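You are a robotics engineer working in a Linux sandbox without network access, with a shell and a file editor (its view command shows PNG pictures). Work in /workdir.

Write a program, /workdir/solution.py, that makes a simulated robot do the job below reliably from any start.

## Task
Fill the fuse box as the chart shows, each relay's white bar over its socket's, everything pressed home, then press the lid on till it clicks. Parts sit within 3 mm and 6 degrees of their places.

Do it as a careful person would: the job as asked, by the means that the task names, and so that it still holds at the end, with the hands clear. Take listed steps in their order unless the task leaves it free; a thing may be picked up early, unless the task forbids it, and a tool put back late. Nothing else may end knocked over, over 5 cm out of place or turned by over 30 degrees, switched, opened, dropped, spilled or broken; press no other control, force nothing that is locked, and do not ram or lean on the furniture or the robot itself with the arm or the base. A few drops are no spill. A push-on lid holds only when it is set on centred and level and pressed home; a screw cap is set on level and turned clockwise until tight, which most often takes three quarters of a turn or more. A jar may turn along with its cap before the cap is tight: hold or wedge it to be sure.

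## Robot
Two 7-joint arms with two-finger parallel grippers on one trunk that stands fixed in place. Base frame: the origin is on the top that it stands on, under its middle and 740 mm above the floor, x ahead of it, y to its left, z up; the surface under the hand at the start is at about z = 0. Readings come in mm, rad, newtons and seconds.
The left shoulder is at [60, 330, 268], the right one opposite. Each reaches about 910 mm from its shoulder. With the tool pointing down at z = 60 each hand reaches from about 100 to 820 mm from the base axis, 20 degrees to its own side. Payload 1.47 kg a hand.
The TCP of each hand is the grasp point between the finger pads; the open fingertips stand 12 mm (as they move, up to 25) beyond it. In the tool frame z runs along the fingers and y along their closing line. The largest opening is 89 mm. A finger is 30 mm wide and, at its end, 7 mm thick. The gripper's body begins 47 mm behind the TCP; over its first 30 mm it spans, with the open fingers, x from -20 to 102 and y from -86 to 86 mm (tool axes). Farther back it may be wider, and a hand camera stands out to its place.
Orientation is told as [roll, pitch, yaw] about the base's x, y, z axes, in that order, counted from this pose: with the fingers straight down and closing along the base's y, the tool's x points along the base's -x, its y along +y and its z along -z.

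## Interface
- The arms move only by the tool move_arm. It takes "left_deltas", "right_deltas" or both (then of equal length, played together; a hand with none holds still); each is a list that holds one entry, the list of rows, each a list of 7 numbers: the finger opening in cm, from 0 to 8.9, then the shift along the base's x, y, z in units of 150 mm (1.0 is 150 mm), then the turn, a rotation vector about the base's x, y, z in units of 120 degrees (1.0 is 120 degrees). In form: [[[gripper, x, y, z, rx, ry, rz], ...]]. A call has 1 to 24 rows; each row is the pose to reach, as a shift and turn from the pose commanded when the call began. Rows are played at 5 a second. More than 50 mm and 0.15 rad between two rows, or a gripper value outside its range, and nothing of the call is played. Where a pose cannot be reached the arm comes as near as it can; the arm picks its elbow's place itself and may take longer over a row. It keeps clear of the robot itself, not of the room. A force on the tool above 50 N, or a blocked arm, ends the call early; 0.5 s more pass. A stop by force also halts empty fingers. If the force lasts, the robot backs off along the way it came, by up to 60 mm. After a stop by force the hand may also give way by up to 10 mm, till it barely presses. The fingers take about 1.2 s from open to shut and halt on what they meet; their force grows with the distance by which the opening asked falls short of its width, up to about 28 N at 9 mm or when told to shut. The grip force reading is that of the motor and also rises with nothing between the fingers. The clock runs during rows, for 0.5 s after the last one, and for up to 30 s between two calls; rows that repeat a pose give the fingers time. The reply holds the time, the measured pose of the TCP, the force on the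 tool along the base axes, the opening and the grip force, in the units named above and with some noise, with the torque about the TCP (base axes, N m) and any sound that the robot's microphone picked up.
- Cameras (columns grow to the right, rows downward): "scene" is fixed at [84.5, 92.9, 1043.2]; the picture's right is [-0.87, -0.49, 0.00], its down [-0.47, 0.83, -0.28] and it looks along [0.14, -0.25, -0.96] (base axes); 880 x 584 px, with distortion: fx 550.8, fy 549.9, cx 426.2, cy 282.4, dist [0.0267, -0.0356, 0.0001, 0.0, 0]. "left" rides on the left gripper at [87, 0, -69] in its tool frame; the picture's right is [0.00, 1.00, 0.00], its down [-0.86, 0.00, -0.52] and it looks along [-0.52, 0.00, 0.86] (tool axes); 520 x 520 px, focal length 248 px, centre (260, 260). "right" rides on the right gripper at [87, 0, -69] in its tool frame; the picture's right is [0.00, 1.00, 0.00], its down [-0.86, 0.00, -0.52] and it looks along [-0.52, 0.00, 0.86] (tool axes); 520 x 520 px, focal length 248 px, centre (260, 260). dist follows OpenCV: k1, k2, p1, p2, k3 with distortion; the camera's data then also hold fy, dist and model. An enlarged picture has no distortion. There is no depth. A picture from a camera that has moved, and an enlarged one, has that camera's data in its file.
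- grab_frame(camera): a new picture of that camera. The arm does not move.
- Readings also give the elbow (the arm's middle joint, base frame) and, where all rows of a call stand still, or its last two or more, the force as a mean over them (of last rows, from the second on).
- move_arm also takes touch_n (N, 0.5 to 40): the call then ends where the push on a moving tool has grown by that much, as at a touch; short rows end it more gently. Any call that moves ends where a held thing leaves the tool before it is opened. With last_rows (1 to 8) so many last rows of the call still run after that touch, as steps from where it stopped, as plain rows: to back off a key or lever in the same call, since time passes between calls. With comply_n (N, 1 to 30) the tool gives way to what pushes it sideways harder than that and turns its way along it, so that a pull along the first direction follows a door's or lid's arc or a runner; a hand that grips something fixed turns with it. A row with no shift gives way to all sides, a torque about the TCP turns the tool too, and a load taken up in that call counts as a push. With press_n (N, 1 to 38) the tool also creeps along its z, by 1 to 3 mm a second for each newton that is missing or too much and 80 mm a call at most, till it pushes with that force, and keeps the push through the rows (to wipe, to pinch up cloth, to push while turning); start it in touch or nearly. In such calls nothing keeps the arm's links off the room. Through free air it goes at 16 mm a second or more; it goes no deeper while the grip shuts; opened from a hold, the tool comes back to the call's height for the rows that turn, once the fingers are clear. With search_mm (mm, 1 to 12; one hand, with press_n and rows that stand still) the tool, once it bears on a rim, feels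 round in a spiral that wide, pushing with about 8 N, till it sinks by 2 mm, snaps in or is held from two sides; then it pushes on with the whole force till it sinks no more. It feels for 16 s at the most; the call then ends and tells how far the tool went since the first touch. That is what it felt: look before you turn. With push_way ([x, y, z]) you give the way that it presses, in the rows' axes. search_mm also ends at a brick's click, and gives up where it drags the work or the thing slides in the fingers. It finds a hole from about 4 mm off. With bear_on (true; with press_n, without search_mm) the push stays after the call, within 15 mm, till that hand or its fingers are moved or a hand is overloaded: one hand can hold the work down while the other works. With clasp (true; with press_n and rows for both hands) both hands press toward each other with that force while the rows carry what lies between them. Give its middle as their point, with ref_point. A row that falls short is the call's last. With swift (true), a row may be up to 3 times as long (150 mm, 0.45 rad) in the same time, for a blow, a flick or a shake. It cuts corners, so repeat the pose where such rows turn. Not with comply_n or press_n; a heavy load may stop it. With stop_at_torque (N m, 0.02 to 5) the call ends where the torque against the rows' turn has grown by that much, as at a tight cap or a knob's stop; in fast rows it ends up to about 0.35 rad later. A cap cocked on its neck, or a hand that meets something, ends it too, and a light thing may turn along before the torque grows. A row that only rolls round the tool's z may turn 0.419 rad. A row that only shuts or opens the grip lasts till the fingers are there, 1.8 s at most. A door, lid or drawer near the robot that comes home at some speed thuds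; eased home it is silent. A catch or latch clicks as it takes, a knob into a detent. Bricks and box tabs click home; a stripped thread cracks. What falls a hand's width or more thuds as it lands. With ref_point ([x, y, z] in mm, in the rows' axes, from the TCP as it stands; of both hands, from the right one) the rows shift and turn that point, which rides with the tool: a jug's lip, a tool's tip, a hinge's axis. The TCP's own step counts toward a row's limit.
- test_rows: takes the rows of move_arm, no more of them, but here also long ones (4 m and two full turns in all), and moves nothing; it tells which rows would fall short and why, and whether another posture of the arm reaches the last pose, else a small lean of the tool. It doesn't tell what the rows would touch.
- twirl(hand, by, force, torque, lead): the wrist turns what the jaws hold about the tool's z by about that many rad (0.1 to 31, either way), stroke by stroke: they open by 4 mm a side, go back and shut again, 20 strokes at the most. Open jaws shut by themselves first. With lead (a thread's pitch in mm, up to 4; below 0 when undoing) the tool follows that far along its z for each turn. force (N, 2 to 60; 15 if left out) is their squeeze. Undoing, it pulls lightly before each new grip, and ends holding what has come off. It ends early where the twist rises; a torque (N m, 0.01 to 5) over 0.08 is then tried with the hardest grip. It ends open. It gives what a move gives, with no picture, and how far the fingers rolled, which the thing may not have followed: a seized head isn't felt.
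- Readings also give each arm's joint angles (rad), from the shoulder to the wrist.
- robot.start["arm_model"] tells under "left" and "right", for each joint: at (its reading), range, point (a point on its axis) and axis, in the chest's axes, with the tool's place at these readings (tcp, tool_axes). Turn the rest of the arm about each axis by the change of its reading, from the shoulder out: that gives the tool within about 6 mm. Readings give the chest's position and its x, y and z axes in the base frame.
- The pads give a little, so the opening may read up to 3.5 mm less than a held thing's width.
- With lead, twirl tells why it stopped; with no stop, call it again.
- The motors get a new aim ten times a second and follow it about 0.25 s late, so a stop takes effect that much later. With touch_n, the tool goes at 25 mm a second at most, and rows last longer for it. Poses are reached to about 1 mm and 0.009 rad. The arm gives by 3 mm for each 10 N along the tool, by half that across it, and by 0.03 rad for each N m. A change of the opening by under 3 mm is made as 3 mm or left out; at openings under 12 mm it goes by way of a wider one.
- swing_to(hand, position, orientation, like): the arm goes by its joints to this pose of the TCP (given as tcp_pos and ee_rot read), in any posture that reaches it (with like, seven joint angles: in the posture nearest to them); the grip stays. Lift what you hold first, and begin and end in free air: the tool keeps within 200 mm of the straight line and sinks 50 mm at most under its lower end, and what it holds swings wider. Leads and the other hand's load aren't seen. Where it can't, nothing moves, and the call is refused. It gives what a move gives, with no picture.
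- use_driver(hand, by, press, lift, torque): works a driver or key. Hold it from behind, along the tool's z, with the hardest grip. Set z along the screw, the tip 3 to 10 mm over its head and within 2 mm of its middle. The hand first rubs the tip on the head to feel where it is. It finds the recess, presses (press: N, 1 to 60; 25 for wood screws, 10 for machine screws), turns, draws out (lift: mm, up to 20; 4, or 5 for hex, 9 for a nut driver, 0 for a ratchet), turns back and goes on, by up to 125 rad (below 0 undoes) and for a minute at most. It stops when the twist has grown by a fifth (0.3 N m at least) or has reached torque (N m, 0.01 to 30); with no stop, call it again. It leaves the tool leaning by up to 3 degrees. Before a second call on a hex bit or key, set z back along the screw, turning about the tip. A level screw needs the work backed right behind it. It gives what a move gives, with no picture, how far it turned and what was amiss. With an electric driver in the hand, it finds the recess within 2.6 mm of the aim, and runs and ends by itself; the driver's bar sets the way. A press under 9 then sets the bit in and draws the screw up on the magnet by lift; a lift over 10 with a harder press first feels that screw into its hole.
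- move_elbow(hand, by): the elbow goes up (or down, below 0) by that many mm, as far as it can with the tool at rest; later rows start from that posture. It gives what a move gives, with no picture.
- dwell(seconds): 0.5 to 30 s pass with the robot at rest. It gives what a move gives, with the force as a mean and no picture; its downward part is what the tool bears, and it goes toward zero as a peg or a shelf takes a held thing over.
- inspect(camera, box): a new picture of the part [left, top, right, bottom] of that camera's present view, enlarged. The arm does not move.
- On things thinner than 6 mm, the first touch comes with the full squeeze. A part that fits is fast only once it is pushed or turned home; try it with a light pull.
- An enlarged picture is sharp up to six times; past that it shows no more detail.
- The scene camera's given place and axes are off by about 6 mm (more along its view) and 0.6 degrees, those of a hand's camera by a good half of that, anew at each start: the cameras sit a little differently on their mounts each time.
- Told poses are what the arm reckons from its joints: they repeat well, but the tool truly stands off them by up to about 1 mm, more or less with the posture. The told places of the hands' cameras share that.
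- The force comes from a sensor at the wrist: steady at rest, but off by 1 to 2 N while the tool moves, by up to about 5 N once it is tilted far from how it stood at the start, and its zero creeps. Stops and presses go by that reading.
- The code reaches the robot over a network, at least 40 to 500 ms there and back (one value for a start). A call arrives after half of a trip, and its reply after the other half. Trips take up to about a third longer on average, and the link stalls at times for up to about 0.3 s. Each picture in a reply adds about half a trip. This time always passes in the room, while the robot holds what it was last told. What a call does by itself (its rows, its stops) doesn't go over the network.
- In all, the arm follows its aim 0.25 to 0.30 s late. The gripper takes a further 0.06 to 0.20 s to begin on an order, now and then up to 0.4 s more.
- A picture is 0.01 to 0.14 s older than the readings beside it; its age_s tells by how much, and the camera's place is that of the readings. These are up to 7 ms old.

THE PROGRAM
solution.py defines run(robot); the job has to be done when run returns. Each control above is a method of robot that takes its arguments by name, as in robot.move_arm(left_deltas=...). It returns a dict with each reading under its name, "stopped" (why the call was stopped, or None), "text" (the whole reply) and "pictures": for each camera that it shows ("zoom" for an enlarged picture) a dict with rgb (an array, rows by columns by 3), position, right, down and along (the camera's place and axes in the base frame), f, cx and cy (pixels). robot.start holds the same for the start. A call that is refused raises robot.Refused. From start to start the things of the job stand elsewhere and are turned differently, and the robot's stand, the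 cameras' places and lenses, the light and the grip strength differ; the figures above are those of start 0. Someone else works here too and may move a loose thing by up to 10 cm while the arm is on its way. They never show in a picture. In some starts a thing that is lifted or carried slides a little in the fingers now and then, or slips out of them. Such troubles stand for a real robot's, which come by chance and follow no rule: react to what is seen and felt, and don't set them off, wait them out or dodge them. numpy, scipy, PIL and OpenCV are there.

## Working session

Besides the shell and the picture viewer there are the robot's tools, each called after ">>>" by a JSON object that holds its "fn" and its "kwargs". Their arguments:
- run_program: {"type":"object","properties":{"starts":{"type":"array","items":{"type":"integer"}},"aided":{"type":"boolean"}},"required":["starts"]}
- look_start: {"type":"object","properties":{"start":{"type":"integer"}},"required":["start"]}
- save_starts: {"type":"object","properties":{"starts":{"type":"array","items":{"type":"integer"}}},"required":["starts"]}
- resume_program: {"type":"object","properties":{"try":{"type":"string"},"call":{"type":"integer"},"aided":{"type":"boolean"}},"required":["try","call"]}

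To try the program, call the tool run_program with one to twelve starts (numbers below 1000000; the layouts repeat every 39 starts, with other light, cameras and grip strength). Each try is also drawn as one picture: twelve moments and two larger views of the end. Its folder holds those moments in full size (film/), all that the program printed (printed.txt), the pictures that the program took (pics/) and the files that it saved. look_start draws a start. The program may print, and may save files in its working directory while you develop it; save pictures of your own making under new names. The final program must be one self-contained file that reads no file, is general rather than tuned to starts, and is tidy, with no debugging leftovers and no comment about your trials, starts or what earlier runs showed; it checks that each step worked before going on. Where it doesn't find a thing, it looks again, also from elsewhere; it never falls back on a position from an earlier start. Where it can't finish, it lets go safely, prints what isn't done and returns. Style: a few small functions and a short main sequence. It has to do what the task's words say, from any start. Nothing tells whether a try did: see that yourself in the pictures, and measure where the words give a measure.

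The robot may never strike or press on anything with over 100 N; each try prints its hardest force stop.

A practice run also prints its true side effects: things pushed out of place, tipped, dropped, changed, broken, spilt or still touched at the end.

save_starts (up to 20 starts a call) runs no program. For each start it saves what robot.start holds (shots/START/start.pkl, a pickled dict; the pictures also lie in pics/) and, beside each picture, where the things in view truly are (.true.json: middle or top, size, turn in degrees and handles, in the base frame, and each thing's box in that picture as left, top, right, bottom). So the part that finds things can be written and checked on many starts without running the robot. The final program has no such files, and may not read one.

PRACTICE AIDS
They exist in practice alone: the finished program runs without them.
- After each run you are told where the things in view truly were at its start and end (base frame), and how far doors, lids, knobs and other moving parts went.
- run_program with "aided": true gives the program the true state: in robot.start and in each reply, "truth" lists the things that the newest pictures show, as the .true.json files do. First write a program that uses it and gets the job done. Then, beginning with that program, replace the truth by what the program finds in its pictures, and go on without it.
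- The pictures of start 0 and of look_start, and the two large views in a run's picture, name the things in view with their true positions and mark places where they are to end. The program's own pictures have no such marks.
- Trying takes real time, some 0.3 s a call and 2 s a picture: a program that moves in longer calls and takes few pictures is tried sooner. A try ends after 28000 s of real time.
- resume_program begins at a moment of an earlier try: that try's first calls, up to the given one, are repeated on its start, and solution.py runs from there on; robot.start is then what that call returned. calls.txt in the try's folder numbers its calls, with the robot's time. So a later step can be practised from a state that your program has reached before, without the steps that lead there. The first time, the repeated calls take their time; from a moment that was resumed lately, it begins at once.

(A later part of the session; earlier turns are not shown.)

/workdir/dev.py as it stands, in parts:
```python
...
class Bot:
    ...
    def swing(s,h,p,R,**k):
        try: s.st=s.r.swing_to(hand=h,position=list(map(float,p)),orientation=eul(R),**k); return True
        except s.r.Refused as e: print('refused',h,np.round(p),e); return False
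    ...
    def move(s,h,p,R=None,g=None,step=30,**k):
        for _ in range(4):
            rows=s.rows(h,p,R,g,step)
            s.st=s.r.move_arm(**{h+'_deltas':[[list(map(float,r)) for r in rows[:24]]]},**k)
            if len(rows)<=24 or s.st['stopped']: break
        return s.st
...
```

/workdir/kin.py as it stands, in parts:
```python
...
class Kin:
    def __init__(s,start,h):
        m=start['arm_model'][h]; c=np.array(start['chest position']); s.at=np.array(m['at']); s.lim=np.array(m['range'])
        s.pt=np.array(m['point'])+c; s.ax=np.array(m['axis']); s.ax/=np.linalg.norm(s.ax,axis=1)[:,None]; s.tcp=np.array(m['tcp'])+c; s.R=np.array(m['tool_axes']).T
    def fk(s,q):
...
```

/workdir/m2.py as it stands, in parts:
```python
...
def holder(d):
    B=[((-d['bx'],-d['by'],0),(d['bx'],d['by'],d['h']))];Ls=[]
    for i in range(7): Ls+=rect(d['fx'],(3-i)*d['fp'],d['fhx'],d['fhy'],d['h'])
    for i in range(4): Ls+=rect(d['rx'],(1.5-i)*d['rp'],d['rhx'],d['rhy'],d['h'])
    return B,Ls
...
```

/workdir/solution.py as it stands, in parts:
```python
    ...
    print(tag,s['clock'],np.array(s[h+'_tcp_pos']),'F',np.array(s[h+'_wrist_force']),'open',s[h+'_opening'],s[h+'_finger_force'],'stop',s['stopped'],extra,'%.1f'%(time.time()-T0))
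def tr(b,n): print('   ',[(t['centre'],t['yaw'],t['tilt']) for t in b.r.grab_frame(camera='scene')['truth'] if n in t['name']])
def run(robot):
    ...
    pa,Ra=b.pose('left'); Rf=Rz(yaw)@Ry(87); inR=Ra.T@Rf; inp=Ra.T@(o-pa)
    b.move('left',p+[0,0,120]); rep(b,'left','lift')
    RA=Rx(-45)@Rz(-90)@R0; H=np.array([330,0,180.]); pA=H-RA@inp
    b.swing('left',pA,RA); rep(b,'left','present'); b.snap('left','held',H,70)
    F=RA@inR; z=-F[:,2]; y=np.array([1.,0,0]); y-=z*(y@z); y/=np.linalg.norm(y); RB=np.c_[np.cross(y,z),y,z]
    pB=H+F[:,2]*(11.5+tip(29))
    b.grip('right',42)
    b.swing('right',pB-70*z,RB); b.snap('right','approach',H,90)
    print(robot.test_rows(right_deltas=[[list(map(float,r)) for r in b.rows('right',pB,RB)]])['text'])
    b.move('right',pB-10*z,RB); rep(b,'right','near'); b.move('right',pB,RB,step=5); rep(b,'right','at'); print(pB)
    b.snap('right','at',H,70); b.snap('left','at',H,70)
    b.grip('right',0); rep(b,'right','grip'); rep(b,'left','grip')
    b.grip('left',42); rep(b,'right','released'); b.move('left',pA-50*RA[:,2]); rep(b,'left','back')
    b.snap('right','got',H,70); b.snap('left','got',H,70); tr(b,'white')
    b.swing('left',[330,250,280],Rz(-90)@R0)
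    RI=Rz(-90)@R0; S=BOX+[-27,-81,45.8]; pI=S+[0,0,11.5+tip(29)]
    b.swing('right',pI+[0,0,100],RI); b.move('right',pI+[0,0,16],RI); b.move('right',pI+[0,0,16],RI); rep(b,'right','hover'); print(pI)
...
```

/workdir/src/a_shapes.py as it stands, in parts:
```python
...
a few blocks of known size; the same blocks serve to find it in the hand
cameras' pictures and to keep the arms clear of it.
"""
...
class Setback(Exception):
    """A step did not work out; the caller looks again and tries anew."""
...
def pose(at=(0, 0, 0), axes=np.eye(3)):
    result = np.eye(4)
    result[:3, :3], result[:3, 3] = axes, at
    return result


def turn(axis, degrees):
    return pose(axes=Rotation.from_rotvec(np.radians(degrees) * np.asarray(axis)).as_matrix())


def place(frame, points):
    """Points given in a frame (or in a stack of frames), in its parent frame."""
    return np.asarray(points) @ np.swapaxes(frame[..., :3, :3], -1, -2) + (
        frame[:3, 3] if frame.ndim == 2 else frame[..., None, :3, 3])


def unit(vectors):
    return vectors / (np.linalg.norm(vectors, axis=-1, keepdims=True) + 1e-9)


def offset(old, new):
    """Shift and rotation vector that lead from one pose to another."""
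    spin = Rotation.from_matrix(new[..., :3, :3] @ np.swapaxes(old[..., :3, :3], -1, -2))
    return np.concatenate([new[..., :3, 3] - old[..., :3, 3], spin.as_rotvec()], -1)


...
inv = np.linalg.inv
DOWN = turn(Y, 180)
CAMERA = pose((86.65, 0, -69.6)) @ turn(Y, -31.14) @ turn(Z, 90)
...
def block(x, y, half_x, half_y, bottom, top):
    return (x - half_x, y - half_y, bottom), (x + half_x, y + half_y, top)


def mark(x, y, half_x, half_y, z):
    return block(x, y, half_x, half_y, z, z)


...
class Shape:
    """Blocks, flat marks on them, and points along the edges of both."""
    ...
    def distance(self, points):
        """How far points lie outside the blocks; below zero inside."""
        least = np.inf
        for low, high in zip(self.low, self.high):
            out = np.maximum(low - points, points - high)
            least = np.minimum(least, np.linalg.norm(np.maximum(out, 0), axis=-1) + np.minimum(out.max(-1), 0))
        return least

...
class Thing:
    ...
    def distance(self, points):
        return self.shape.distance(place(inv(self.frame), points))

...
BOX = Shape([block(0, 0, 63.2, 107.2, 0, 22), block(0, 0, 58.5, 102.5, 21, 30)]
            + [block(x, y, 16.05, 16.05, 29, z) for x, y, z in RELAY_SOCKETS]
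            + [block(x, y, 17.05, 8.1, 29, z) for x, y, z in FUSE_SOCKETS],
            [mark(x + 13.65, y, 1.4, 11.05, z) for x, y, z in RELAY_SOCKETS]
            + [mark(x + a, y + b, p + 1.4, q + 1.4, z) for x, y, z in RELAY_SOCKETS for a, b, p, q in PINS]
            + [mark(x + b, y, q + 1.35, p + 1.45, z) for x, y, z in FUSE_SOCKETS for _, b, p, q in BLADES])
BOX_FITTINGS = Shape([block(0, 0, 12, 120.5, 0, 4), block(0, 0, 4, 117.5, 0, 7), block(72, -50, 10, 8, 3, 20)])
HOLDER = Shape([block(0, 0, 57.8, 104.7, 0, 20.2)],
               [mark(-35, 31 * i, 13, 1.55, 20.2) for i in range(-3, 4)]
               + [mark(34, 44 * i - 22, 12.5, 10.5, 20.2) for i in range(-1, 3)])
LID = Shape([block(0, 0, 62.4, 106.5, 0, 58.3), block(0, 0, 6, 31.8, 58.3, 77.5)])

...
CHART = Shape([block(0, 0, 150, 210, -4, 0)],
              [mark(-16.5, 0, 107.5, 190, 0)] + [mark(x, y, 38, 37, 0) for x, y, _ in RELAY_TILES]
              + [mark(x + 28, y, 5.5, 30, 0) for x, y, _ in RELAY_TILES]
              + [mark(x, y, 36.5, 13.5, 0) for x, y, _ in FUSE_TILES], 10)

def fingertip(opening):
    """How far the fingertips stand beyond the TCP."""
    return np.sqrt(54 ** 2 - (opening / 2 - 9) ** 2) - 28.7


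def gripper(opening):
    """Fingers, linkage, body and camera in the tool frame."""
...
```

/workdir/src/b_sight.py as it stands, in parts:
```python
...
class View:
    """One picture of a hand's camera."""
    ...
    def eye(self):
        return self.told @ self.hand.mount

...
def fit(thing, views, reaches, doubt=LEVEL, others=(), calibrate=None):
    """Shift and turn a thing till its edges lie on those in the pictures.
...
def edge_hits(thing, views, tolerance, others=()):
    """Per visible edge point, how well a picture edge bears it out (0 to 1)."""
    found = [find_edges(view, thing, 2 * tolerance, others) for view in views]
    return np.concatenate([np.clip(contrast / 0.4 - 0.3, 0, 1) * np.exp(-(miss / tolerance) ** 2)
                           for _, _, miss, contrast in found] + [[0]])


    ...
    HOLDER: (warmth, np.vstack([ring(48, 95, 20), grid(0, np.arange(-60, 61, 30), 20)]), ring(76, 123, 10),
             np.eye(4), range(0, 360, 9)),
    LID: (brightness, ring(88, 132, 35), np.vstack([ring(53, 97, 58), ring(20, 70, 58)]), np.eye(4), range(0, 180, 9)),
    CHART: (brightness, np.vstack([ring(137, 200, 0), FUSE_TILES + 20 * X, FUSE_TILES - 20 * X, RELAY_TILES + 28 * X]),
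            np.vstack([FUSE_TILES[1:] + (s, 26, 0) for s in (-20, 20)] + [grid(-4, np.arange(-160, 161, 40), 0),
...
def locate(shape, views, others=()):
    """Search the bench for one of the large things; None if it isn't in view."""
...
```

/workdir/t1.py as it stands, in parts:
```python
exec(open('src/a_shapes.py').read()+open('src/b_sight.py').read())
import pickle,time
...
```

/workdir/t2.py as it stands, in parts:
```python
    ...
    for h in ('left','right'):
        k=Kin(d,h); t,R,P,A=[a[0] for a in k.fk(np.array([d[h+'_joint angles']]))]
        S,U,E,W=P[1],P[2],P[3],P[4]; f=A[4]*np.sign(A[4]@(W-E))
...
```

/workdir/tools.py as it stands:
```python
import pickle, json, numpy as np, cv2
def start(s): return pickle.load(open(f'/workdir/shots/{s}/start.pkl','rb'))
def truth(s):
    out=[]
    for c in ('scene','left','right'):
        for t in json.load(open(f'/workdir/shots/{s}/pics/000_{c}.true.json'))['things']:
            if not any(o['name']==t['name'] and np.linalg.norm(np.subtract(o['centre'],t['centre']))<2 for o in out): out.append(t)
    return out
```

View /workdir/v/a.jpg

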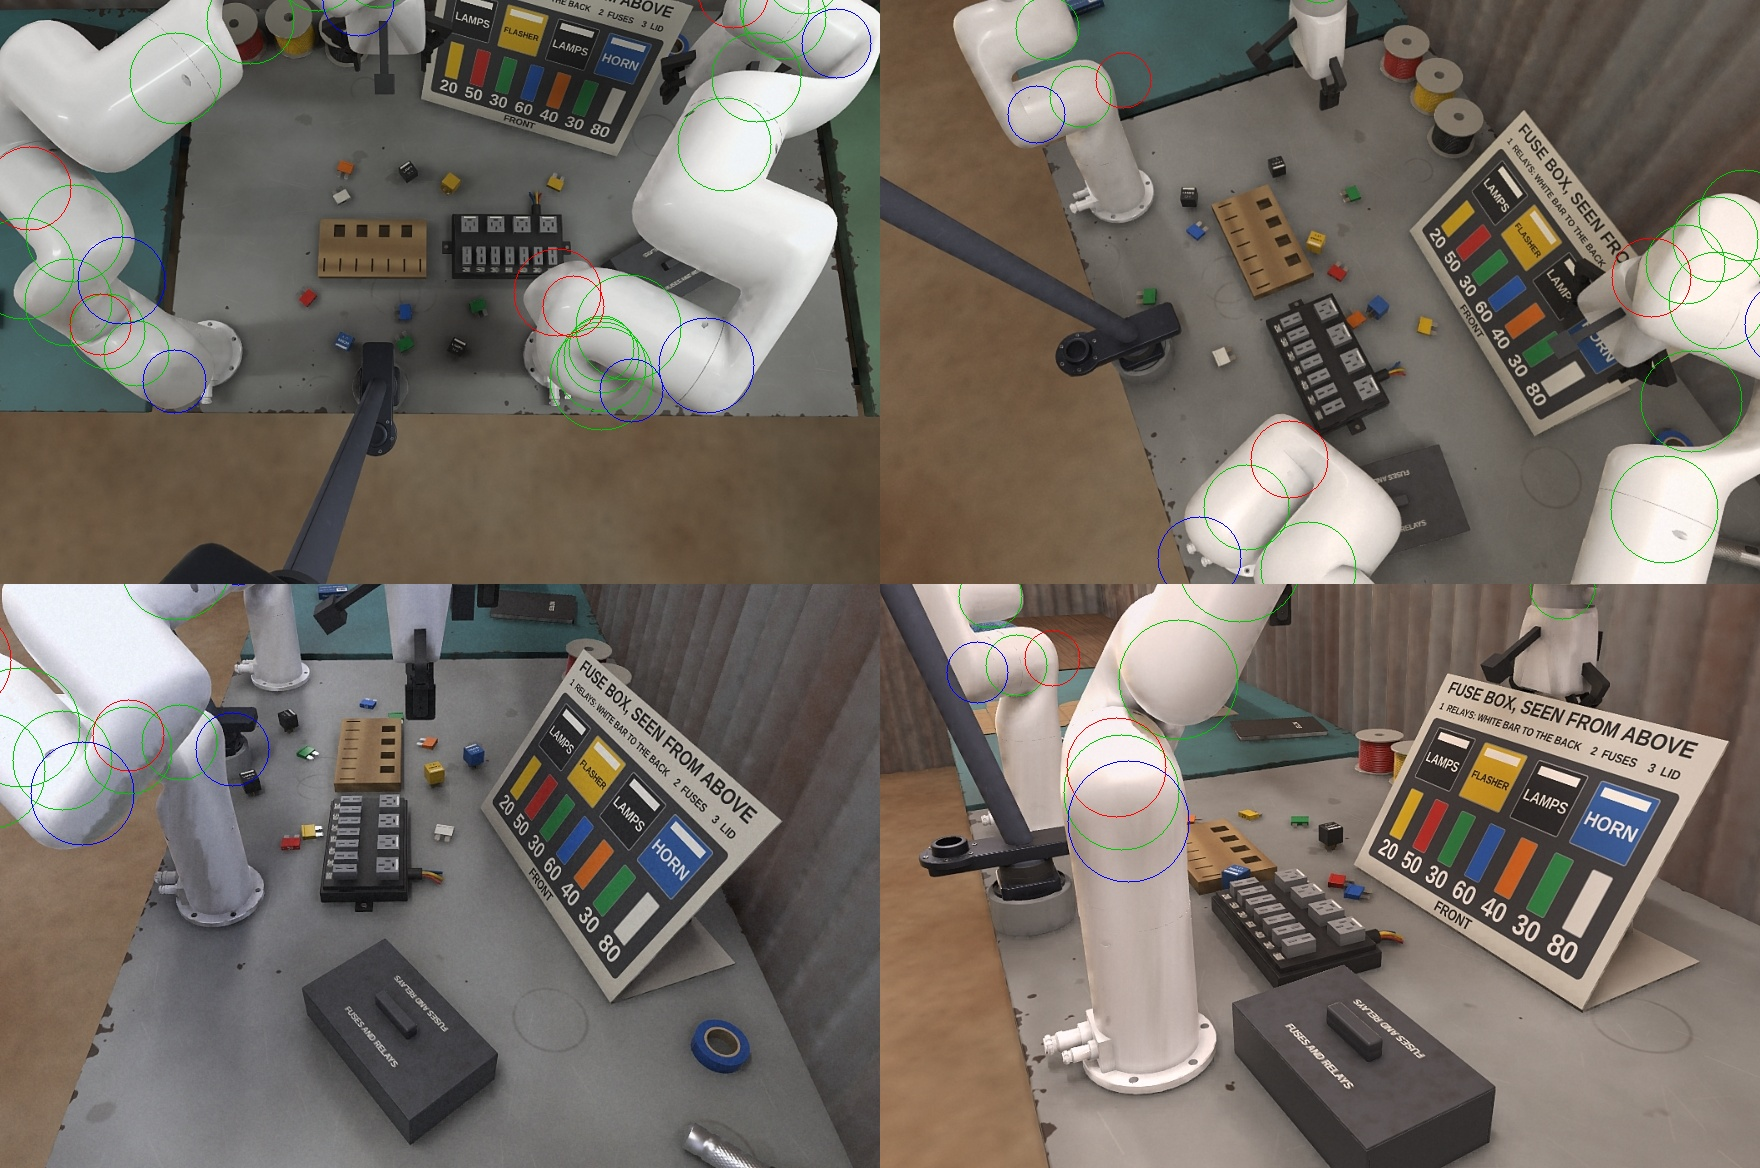

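```bash
cd /workdir; python3 - <<'E'
import re
s=open('src/a_shapes.py').read()
s=s.replace('''HOLDER = Shape([block(0, 0, 57.8, 104.7, 0, 20.2)],
               [mark(-35, 31 * i, 13, 1.55, 20.2) for i in range(-3, 4)]
               + [mark(34, 44 * i - 22, 12.5, 10.5, 20.2) for i in range(-1, 3)])
''','''HOLDER = Shape([block(0, 0, 57.8, 104.7, 0, 20.2)])
''')
s=s.replace('''def fingertip(opening):''','''def column(x, y, radius, bottom, top):
    """Blocks that fill an upright cylinder."""
    return [block(x, y, radius * np.cos(a), radius * np.sin(a), bottom, top) for a in (0.3, 0.62, 0.95, 1.27)]


def robot_feet(shoulders):
    """The camera post and the arms' bases."""
    blocks = column(0, 0, 51, 0, 45) + [block(0, 0, 34, 34, 0, 95), block(-24, 0, 86, 31, 94, 113),
                                        block(-15, 0, 35, 18, 113, 250), block(-75, 0, 55, 18, 250, 600)]
    for x, y, z in shoulders:
        blocks += column(x, y, 65, 0, 11) + column(x, y, 48, 0, z) + [block(x - 65, y, 35, 22, 10, 55)]
    return Thing(Shape(blocks, spacing=500), np.eye(4))


def fingertip(opening):''')
open('src/a_shapes.py','w').write(s)
s=open('src/b_sight.py').read()
s=s.replace("np.eye(4), range(0, 360, 9)),\n    LID","np.eye(4), range(0, 180, 9)),\n    LID")
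open('src/b_sight.py','w').write(s)
E
cat > src/c_arms.py <<'E'

# ------------------------------------------------------------------- arms

# Balls (centre in the tool frame, radius) that cover the wrist and the gripper.
TOOL_BALLS = np.array([(0, 0, -275, 42), (0, 0, -230, 40), (0, 0, -185, 40), (0, 10, -135, 42), (0, -10, -135, 42),
                       (0, 26, -78, 33), (0, -26, -78, 33), (-42, 0, -100, 24), (95, 0, -82, 23), (55, 0, -107, 16),
                       (0, 45, -45, 18), (0, -45, -45, 18), (0, 20, -12, 17), (0, -20, -12, 17)], float)
RADII = np.r_[48, 45, 45, 45, 48, 48, 45, 40, 45, 44, 42, 42, 40, 35, 35, 40, TOOL_BALLS[:, 3]]
UPPER_ARM, FOREARM = slice(0, 5), slice(13, None)


class Arm:
    """Kinematics of one arm; every method takes a stack of postures."""

    def __init__(self, model, chest):
        self.zero, self.limits = np.array(model["at"]), np.array(model["range"]).T
        self.pivots, self.axes = place(chest, model["point"]), unit(np.array(model["axis"]) @ chest[:3, :3].T)
        self.zero_tool = chest @ pose(model["tcp"], Rotation.from_matrix(np.array(model["tool_axes"]).T).as_matrix())
        self.side = np.sign(self.axes[0, 2])

    def chain(self, angles):
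        """The tool's pose, and a point on and the way of each joint's axis."""
        frames, pivots, axes = np.tile(np.eye(4), (len(angles), 1, 1)), [], []
        for pivot, axis, angle in zip(self.pivots, self.axes, (angles - self.zero).T[..., None, None]):
            pivots.append(frames[:, :3, :3] @ pivot + frames[:, :3, 3])
            axes.append(frames[:, :3, :3] @ axis)
            cross = np.cross(np.eye(3), axis)
            frames[:, :3, :3] = frames[:, :3, :3] @ (np.eye(3) + np.sin(angle) * cross + (1 - np.cos(angle)) * cross @ cross)
            frames[:, :3, 3] = pivots[-1] - frames[:, :3, :3] @ pivot
        return frames @ self.zero_tool, np.stack(pivots, 1), np.stack(axes, 1)

    def solve(self, tools, angles, rounds=30):
        """Postures for the tool poses, found from the given ones, and which fit."""
        for _ in range(rounds):
            now, pivots, axes = self.chain(angles)
            miss = offset(now, tools) / [300, 300, 300, 1, 1, 1]
            gain = np.concatenate([np.cross(axes, now[:, None, :3, 3] - pivots) / 300, axes], 2)
            step = (gain @ np.linalg.solve(gain.transpose(0, 2, 1) @ gain + 0.003 * np.eye(6), miss[..., None]))[..., 0]
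            step /= np.maximum(1, np.abs(step).max(1, keepdims=True) / 0.5)
            angles = np.clip(angles + step, self.limits[0] + 0.06, self.limits[1] - 0.06)
        return angles, np.linalg.norm(miss, axis=1) < 0.004

    def balls(self, angles):
        tools, pivots, axes = self.chain(angles)
        shoulder, elbow, wrist = pivots[:, 1], pivots[:, 3], pivots[:, 4]
        upper, fore = unit(pivots[:, 2] - shoulder), axes[:, 4] * self.side
        at_shoulder, at_elbow, at_wrist = (self.side * axes[:, k] for k in (1, 3, 5))
        bend = wrist - 215 * fore
        links = [shoulder, *(shoulder + 80 * at_shoulder + d * upper for d in (0, 70, 140)), shoulder + 170 * upper,
                 shoulder + 240 * upper, elbow, elbow + 40 * at_elbow, elbow - 75 * at_elbow,
                 (elbow + bend) / 2 - 75 * at_elbow, bend - 70 * at_elbow, bend, wrist - 140 * fore,
                 wrist - 70 * fore - 35 * at_wrist, wrist - 60 * at_wrist, wrist]
        return np.concatenate([np.stack(links, 1), place(tools, TOOL_BALLS[:, :3])], 1)

    def room(self, angles, things, other=None):
        """The least gap to the bench, the things, the arm itself and the other arm's balls."""
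        balls = self.balls(angles)
        outer = balls[:, 6:]
        gaps = np.min([outer[..., 2]] + [thing.distance(outer.reshape(-1, 3)).reshape(len(balls), -1)
                                         for thing in things], 0) - RADII[6:]
        least = np.minimum(gaps.min(1), ball_gap(balls[:, FOREARM], RADII[FOREARM], balls[:, UPPER_ARM], RADII[UPPER_ARM]))
        return least if other is None else np.minimum(least, ball_gap(balls, RADII, other, RADII))

    def seeds(self, tools):
        """For each tool pose, elbow-up postures with the wrist either way to solve from."""
        way = tools[:, :3, 3] - 200 * tools[:, :3, 2] - self.pivots[0]
        heading = np.arctan2(way[:, 1], way[:, 0]) * self.side
        table = np.array([(lean, -0.4, -lean, 2.2, roll, bend, twist) for lean in (-0.9, 0, 0.9)
                          for roll, bend in ((0, 1.3), (2.4, -0.8), (-2.4, -0.8)) for twist in (-1.6, 1.6)])
        return table + heading[:, None, None] * np.eye(7)[0]


def ball_gap(balls, radii, others, other_radii):
    return (np.linalg.norm(balls[:, :, None] - others[:, None], axis=3) - radii[:, None] - other_radii).min((1, 2))


class Hand:
    """One arm with its gripper and camera, moving among the things of a bench."""

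    def __init__(self, bench, name):
        start = bench.reading
        self.bench, self.name = bench, name
        self.arm = Arm(start["arm_model"][name], pose(start["chest position"], np.array(start["chest axes"]).T))
        self.mount, self.asked, self.other = np.eye(4), 89, None
        self.rest_tool = pose(self.arm.pivots[0] + (170, -270 * self.arm.side, 60)) @ turn(Z, 90 * self.arm.side) @ DOWN
        seed = self.arm.seeds(self.rest_tool[None])[0, 6:8]
        angles, good = self.arm.solve(self.rest_tool, seed, 60)
        self.rest = angles[np.argmax(good - np.abs(angles[:, 6]) / 10)]

    def read(self, what):
        return np.array(self.bench.reading[f"{self.name}_{what}"], float)

    @property
    def tool(self):
        return pose(self.read("tcp_pos"), Rotation.from_euler("xyz", self.read("ee_rot")).as_matrix()) @ DOWN

    @property
    def angles(self):
        return self.read("joint angles")

    def postures(self, paths, now=None):
        """For each path of tool poses, the cost of the best posture to begin it
        with (infinite if there is none), and that posture."""
        paths, now = np.asarray(paths), self.angles if now is None else now
        seeds = np.concatenate([self.arm.seeds(paths[:, 0]), np.tile(now, (len(paths), 1, 1))], 1)
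        count, things = seeds.shape[1], self.bench.large_things()
        aside = self.other.arm.balls(self.other.rest[None])
        angles, cost = seeds.reshape(-1, 7), 0
        for k in range(paths.shape[1]):
            angles, good = self.arm.solve(np.repeat(paths[:, k], count, 0), angles, 8 if k else 30)
            first = angles if k == 0 else first
            slack = np.minimum(angles - self.arm.limits[0], self.arm.limits[1] - angles)
            room = np.full(len(angles), -99.0)
            if good.any():
                room[good] = self.arm.room(angles[good], things, aside)
            here = 12 * np.maximum(0.35 - slack, 0).sum(1) + np.maximum(25 - room, 0) / 6 + np.where(room > -12, 0, np.inf)
            cost = np.maximum(cost, here + np.maximum(380 - self.arm.chain(angles)[1][:, 3, 2], 0) / 30)
        cost = cost + np.abs(first - now) @ [0.4, 0.4, 0.3, 0.3, 0.4, 0.3, 0.15] + 1.5 * (first[:, 5] < 0)
        best = cost.reshape(-1, count).argmin(1) + count * np.arange(len(paths))
        return cost[best], first[best]

    def way_room(self, postures, other):
        way = np.vstack([np.linspace(a, b, 16) for a, b in zip(postures, postures[1:])])
        things, balls = self.bench.large_things(), self.other.arm.balls(other[None])
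        ends = self.arm.room(way[[0, -1]], things, balls).min()
        heights = self.arm.chain(way)[0][:, 2, 3]
        return min(self.arm.room(way, things, balls).min() - min(20, ends - 3), heights.min() - min(heights[0], heights[-1]) + 25)

    def route(self, goal, other):
        """Postures to pass on a clear way to the goal, or None."""
        ends = np.array([self.angles, goal])
        ways = [[]]
        for height in (230, 360):
            tools = self.arm.chain(ends)[0]
            tools[:, 2, 3] = np.maximum(tools[:, 2, 3], height)
            high = self.arm.solve(tools, ends)[0]
            ways += [[high[0]], [high[1]], list(high)]
        ways += [[self.rest], [high[0], self.rest, high[1]]]
        return next((way for way in ways if self.way_room([ends[0], *way, goal], other) > 0), None)

    def swing(self, tool, angles):
        turned = Rotation.from_matrix((tool @ DOWN)[:3, :3]).as_euler("xyz")
        self.bench.call("swing_to", hand=self.name, position=tool[:3, 3].tolist(), orientation=turned.tolist(),
                        like=angles.tolist())

    def go(self, *path, alone=False):
        """Swing to the path's first pose, in a posture from which the rest can follow.
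        The other arm makes way if need be, unless this one is to go alone."""
        cost, goal = self.postures([path])
        if np.isinf(cost[0]):
            raise Setback(f"the {self.name} arm has no posture for {path[-1][:3, 3].round()}")
        if not alone and np.abs(self.other.angles - self.other.rest).max() > 0.2:
            balls = self.other.arm.balls(self.other.angles[None])
            along = self.arm.solve(np.array(path), np.tile(goal, (len(path), 1)), 12)[0]
            if ball_gap(self.arm.balls(np.vstack([along, np.linspace(self.angles, goal[0], 12)[1:]])), RADII, balls, RADII).min() < 30:
                self.other.retire()
        self.travel(path[0], goal[0])

    def travel(self, tool, goal):
        way = self.route(goal, self.other.angles)
        if way is None:
            raise Setback(f"the {self.name} arm has no clear way to {tool[:3, 3].round()}")
        for angles in way:
            self.swing(self.arm.chain(angles[None])[0][0], angles)
        self.swing(tool, goal)
        self.check_at(tool)

    def retire(self):
        self.travel(self.rest_tool, self.rest)

    def check_at(self, tool, within=4):
        miss = offset(self.tool, tool)
        if self.bench.reading["stopped"] or np.linalg.norm(miss[:3]) > within or np.linalg.norm(miss[3:]) > 0.06:
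            raise Setback(f"the {self.name} hand stopped {np.linalg.norm(miss[:3]):.0f} mm short of {tool[:3, 3].round()}"
                          f" ({self.bench.reading['stopped']})")

    def rows(self, *legs):
        """Rows through the legs, each a tool pose and the longest step toward it."""
        rows, last = [], np.zeros(6)
        for tool, pace in legs:
            step = offset(self.tool, tool)
            count = int(max(np.linalg.norm((step - last)[:3]) / pace, np.linalg.norm((step - last)[3:]) / 0.12)) + 1
            rows += list(np.linspace(last, step, count + 1)[1:])
            last = step
        return {f"{self.name}_deltas": [[[self.asked / 10, *(row[:3] / 150).tolist(), *np.degrees(row[3:] / 120).tolist()]
                                         for row in rows]]}

    def can_glide(self, *tools):
        return "fall short" not in self.bench.ask("test_rows", **self.rows(*((tool, 40) for tool in tools)))["text"]

    def glide(self, *legs, **stops):
        self.bench.call("move_arm", **self.rows(*legs), **stops)

    def grip(self, opening):
        self.asked = float(np.clip(opening, 0, 89))
        self.bench.call("move_arm", **{f"{self.name}_deltas": [[[self.asked / 10, 0, 0, 0, 0, 0, 0]]]})
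        return self.read("opening")

    def look(self, point=None, span=70):
        """A picture of the whole view, or of so many mm around a point; None if that is out of view."""
        if point is None:
            picture = self.bench.ask("grab_frame", camera=self.name)["pictures"][self.name]
        else:
            local = place(inv(self.tool @ CAMERA @ self.mount), point)
            focal = self.bench.focal
            middle, half = 260 + focal * local[:2] / max(local[2], 1), int(np.clip(focal * span / 2 / max(local[2], 1), 44, 260))
            if np.abs(middle - 260).max() > 255:
                return None
            corner = np.clip(middle - half, 0, 520 - 2 * half).astype(int).tolist()
            picture = self.bench.ask("inspect", camera=self.name,
                                     box=corner + [c + 2 * half for c in corner])["pictures"]["zoom"]
        view = View(picture, self, [Thing(gripper(self.other.read("opening")), self.other.tool), self.bench.feet])
        view.covers.append(Thing(gripper(self.read("opening")), view.told @ inv(CAMERA)))
        return view


def sighting(point, distance, heading, slant):
    """The tool pose whose camera sees a point from a distance, slanted from straight down toward a heading."""
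    tool = turn(Z, heading) @ turn(Y, 31.14 - slant) @ DOWN
    return pose(point - distance * (tool @ CAMERA)[:3, 2] - (tool @ CAMERA)[:3, 3]) @ tool

E
cat > src/x_collect.py <<'E'
import pickle, time
class Bench:
    def __init__(self, robot):
        self.robot, self.reading = robot, robot.start
        self.focal = robot.start["pictures"]["left"]["f"]
        self.hands = left, right = [Hand(self, name) for name in ("left", "right")]
        left.other, right.other = right, left
        self.feet = robot_feet([hand.arm.pivots[0] for hand in self.hands])
        self.box = self.holder = self.lid = self.chart = None
        self.log=[]
    def large_things(self):
        return [t for t in (self.feet, self.box, self.holder, self.lid, self.chart) if t]
    def ask(self, control, **arguments):
        t=time.time()
        try:
            r=getattr(self.robot, control)(**arguments)
        except self.robot.Refused as refusal:
            raise Setback(f"{control} refused: {refusal}") from None
        if control=='swing_to': print(control, arguments['hand'], np.round(arguments['position']), np.round(arguments['like'],2), np.round(np.subtract(r[arguments['hand']+'_joint angles'],arguments['like']),2), r['clock'], round(time.time()-t,1))
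        self.last=r
        return r
    def call(self, control, **arguments):
        self.reading = self.ask(control, **arguments)

def run(robot):
    np.set_printoptions(precision=2,suppress=True,linewidth=170)
    T0=time.time()
    b=Bench(robot); left,right=b.hands; truth=list(robot.start['truth'])
    def look(h,tag,*a):
        v=h.look(*a)
        if v:
            pic=list(b.last['pictures'].values())[0]
            b.log.append(dict(tag=tag,hand=h.name,pic=pic,other=h.other.tool,open=(h.read('opening'),h.other.read('opening')),q=(left.angles,right.angles)))
            for t in b.last['truth']:
                if not any(o['name']==t['name'] and np.linalg.norm(np.subtract(o['centre'],t['centre']))<3 for o in truth): truth.append(t)
        return v
    rows={}
    for h in b.hands:
        d=max(0,360-h.tool[2,3]); rows[h.name+'_deltas']=[[[8.9,0,0,d*k/4/150,0,0,0] for k in range(1,5)]]
    b.call('move_arm',**rows)
    V=[]
    order=b.hands if left.tool[1,3]<-right.tool[1,3] else b.hands[::-1]
    for h in order:
        h.go(sighting(np.array([350,-230*h.arm.side,0]),480,0,15))
    for h in b.hands: V.append(look(h,'over'))
    b.box=locate(BOX,V); b.holder=locate(HOLDER,V,[b.box]); b.lid=locate(LID,V,[b.box,b.holder])
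    h=left if b.box.frame[1,3]>0 else right
    h.go(sighting(np.array([600,b.box.frame[1,3]*.5-100*h.arm.side,100]),500,0,50)); b.chart=locate(CHART,[look(h,'chart')],[b.box])
    def rep():
        for n in ('box','holder','lid','chart'):
            t=getattr(b,n); print(n,t and (t.frame[:3,3],round(float(np.degrees(np.arctan2(-t.frame[0,1],t.frame[1,1]))),2),round(float(t.quality),2)))
    rep(); c=place(b.box.frame,(0,0,35)); boxes={}
    for h in b.hands:
        C=[]
        for hd in (90,-90):
            try: h.go(sighting(c,240,hd,31)); C.append(look(h,'calib',c,230))
            except Setback as e: print(e)
        t=Thing(BOX,b.box.frame); fit(t,C,(9,7,5,3,2,1.2,1),calibrate=h); boxes[h.name]=t.frame
        print(h.name,'mount',offset(np.eye(4),h.mount)*[1,1,1,1e3,1e3,1e3],'box',t.frame[:3,3],np.degrees(np.arctan2(t.frame[1,0],t.frame[0,0])),edge_hits(t,C,.5).mean())
        for hd,d,sl in ((0,240,31),):
            try: h.go(sighting(c,d,hd,sl)); look(h,'calib3',c,230); look(h,'fingers',place(h.tool,(0,0,0)),130)
            except Setback as e: print(e)
    yc=b.holder.frame[1,3]
    for h in b.hands:
        try: h.go(sighting(np.array([290,yc-150*h.arm.side,0]),400,0,12))
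        except Setback as e: print(e); continue
        v=look(h,'survey')
        for t in list(truth):
            if 'blade' in t['name'] or 'relay' in t['name']: look(h,'zoom '+t['name'],np.array(t['centre']),100)
    pickle.dump(dict(log=b.log,truth=truth,boxes=boxes,mounts={h.name:h.mount for h in b.hands},things={n:getattr(b,n) and getattr(b,n).frame for n in ('box','holder','lid','chart')}),open('data.pkl','wb'))
    print('real',time.time()-T0)
E
cat src/a_shapes.py src/b_sight.py src/c_arms.py src/x_collect.py > solution.py
cat > t3.py <<'E'
exec(open('solution.py').read())
from tools import *
np.set_printoptions(precision=2,suppress=True,linewidth=170)
class R: start=start(1)
b=Bench(R)
for h in b.hands:
    print(h.rest, h.arm.chain(h.rest[None])[0][0][:3,3], h.arm.room(h.rest[None],[b.feet]))
    t_,P,A=h.arm.chain(h.angles[None]); print((unit(P[0,4]-P[0,3])@A[0,4])*h.arm.side, h.arm.room(h.angles[None],[b.feet]))
    t=time.time(); c,q=h.postures([[sighting(np.array([350,-230*h.arm.side,0]),480,0,15)],[sighting(np.array([270,-240,35]),240,90,31)],[sighting(np.array([270,-240,35]),240,-90,31)]]); print(c,q,time.time()-t)
    t=time.time(); print(h.route(q[0],h.other.angles),time.time()-t)
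E
python3 t3.py
```

```text
[-1.41 -0.58  0.3   2.25  0.16  1.45  0.39] [229.77 600.02 328.  ] [162.94]
0.9753385891713027 [213.84]
[0.77 0.85 2.15] [[ 0.59 -0.53 -0.19  2.08  0.02  1.84 -2.7 ]
 [ 1.16  0.65  0.12  1.29 -0.08  1.2  -0.29]
 [ 1.98  0.62 -1.    1.66  0.56  1.17  2.41]] 0.020015478134155273
[] 0.02289104461669922
[-1.41 -0.58  0.3   2.25  0.16  1.45  0.39] [ 230.03 -599.98  328.  ] [163.12]
0.9753484203044095 [188.93]
[1.93 2.19 1.79] [[ 0.59 -0.53 -0.19  2.08  0.02  1.84 -2.7 ]
 [-0.29 -1.04  0.5   2.9   0.45  1.26  1.41]
 [-0.1  -0.93  0.6   2.82  0.51  1.2  -1.48]] 0.021156787872314453
[] 0.023139476776123047
```

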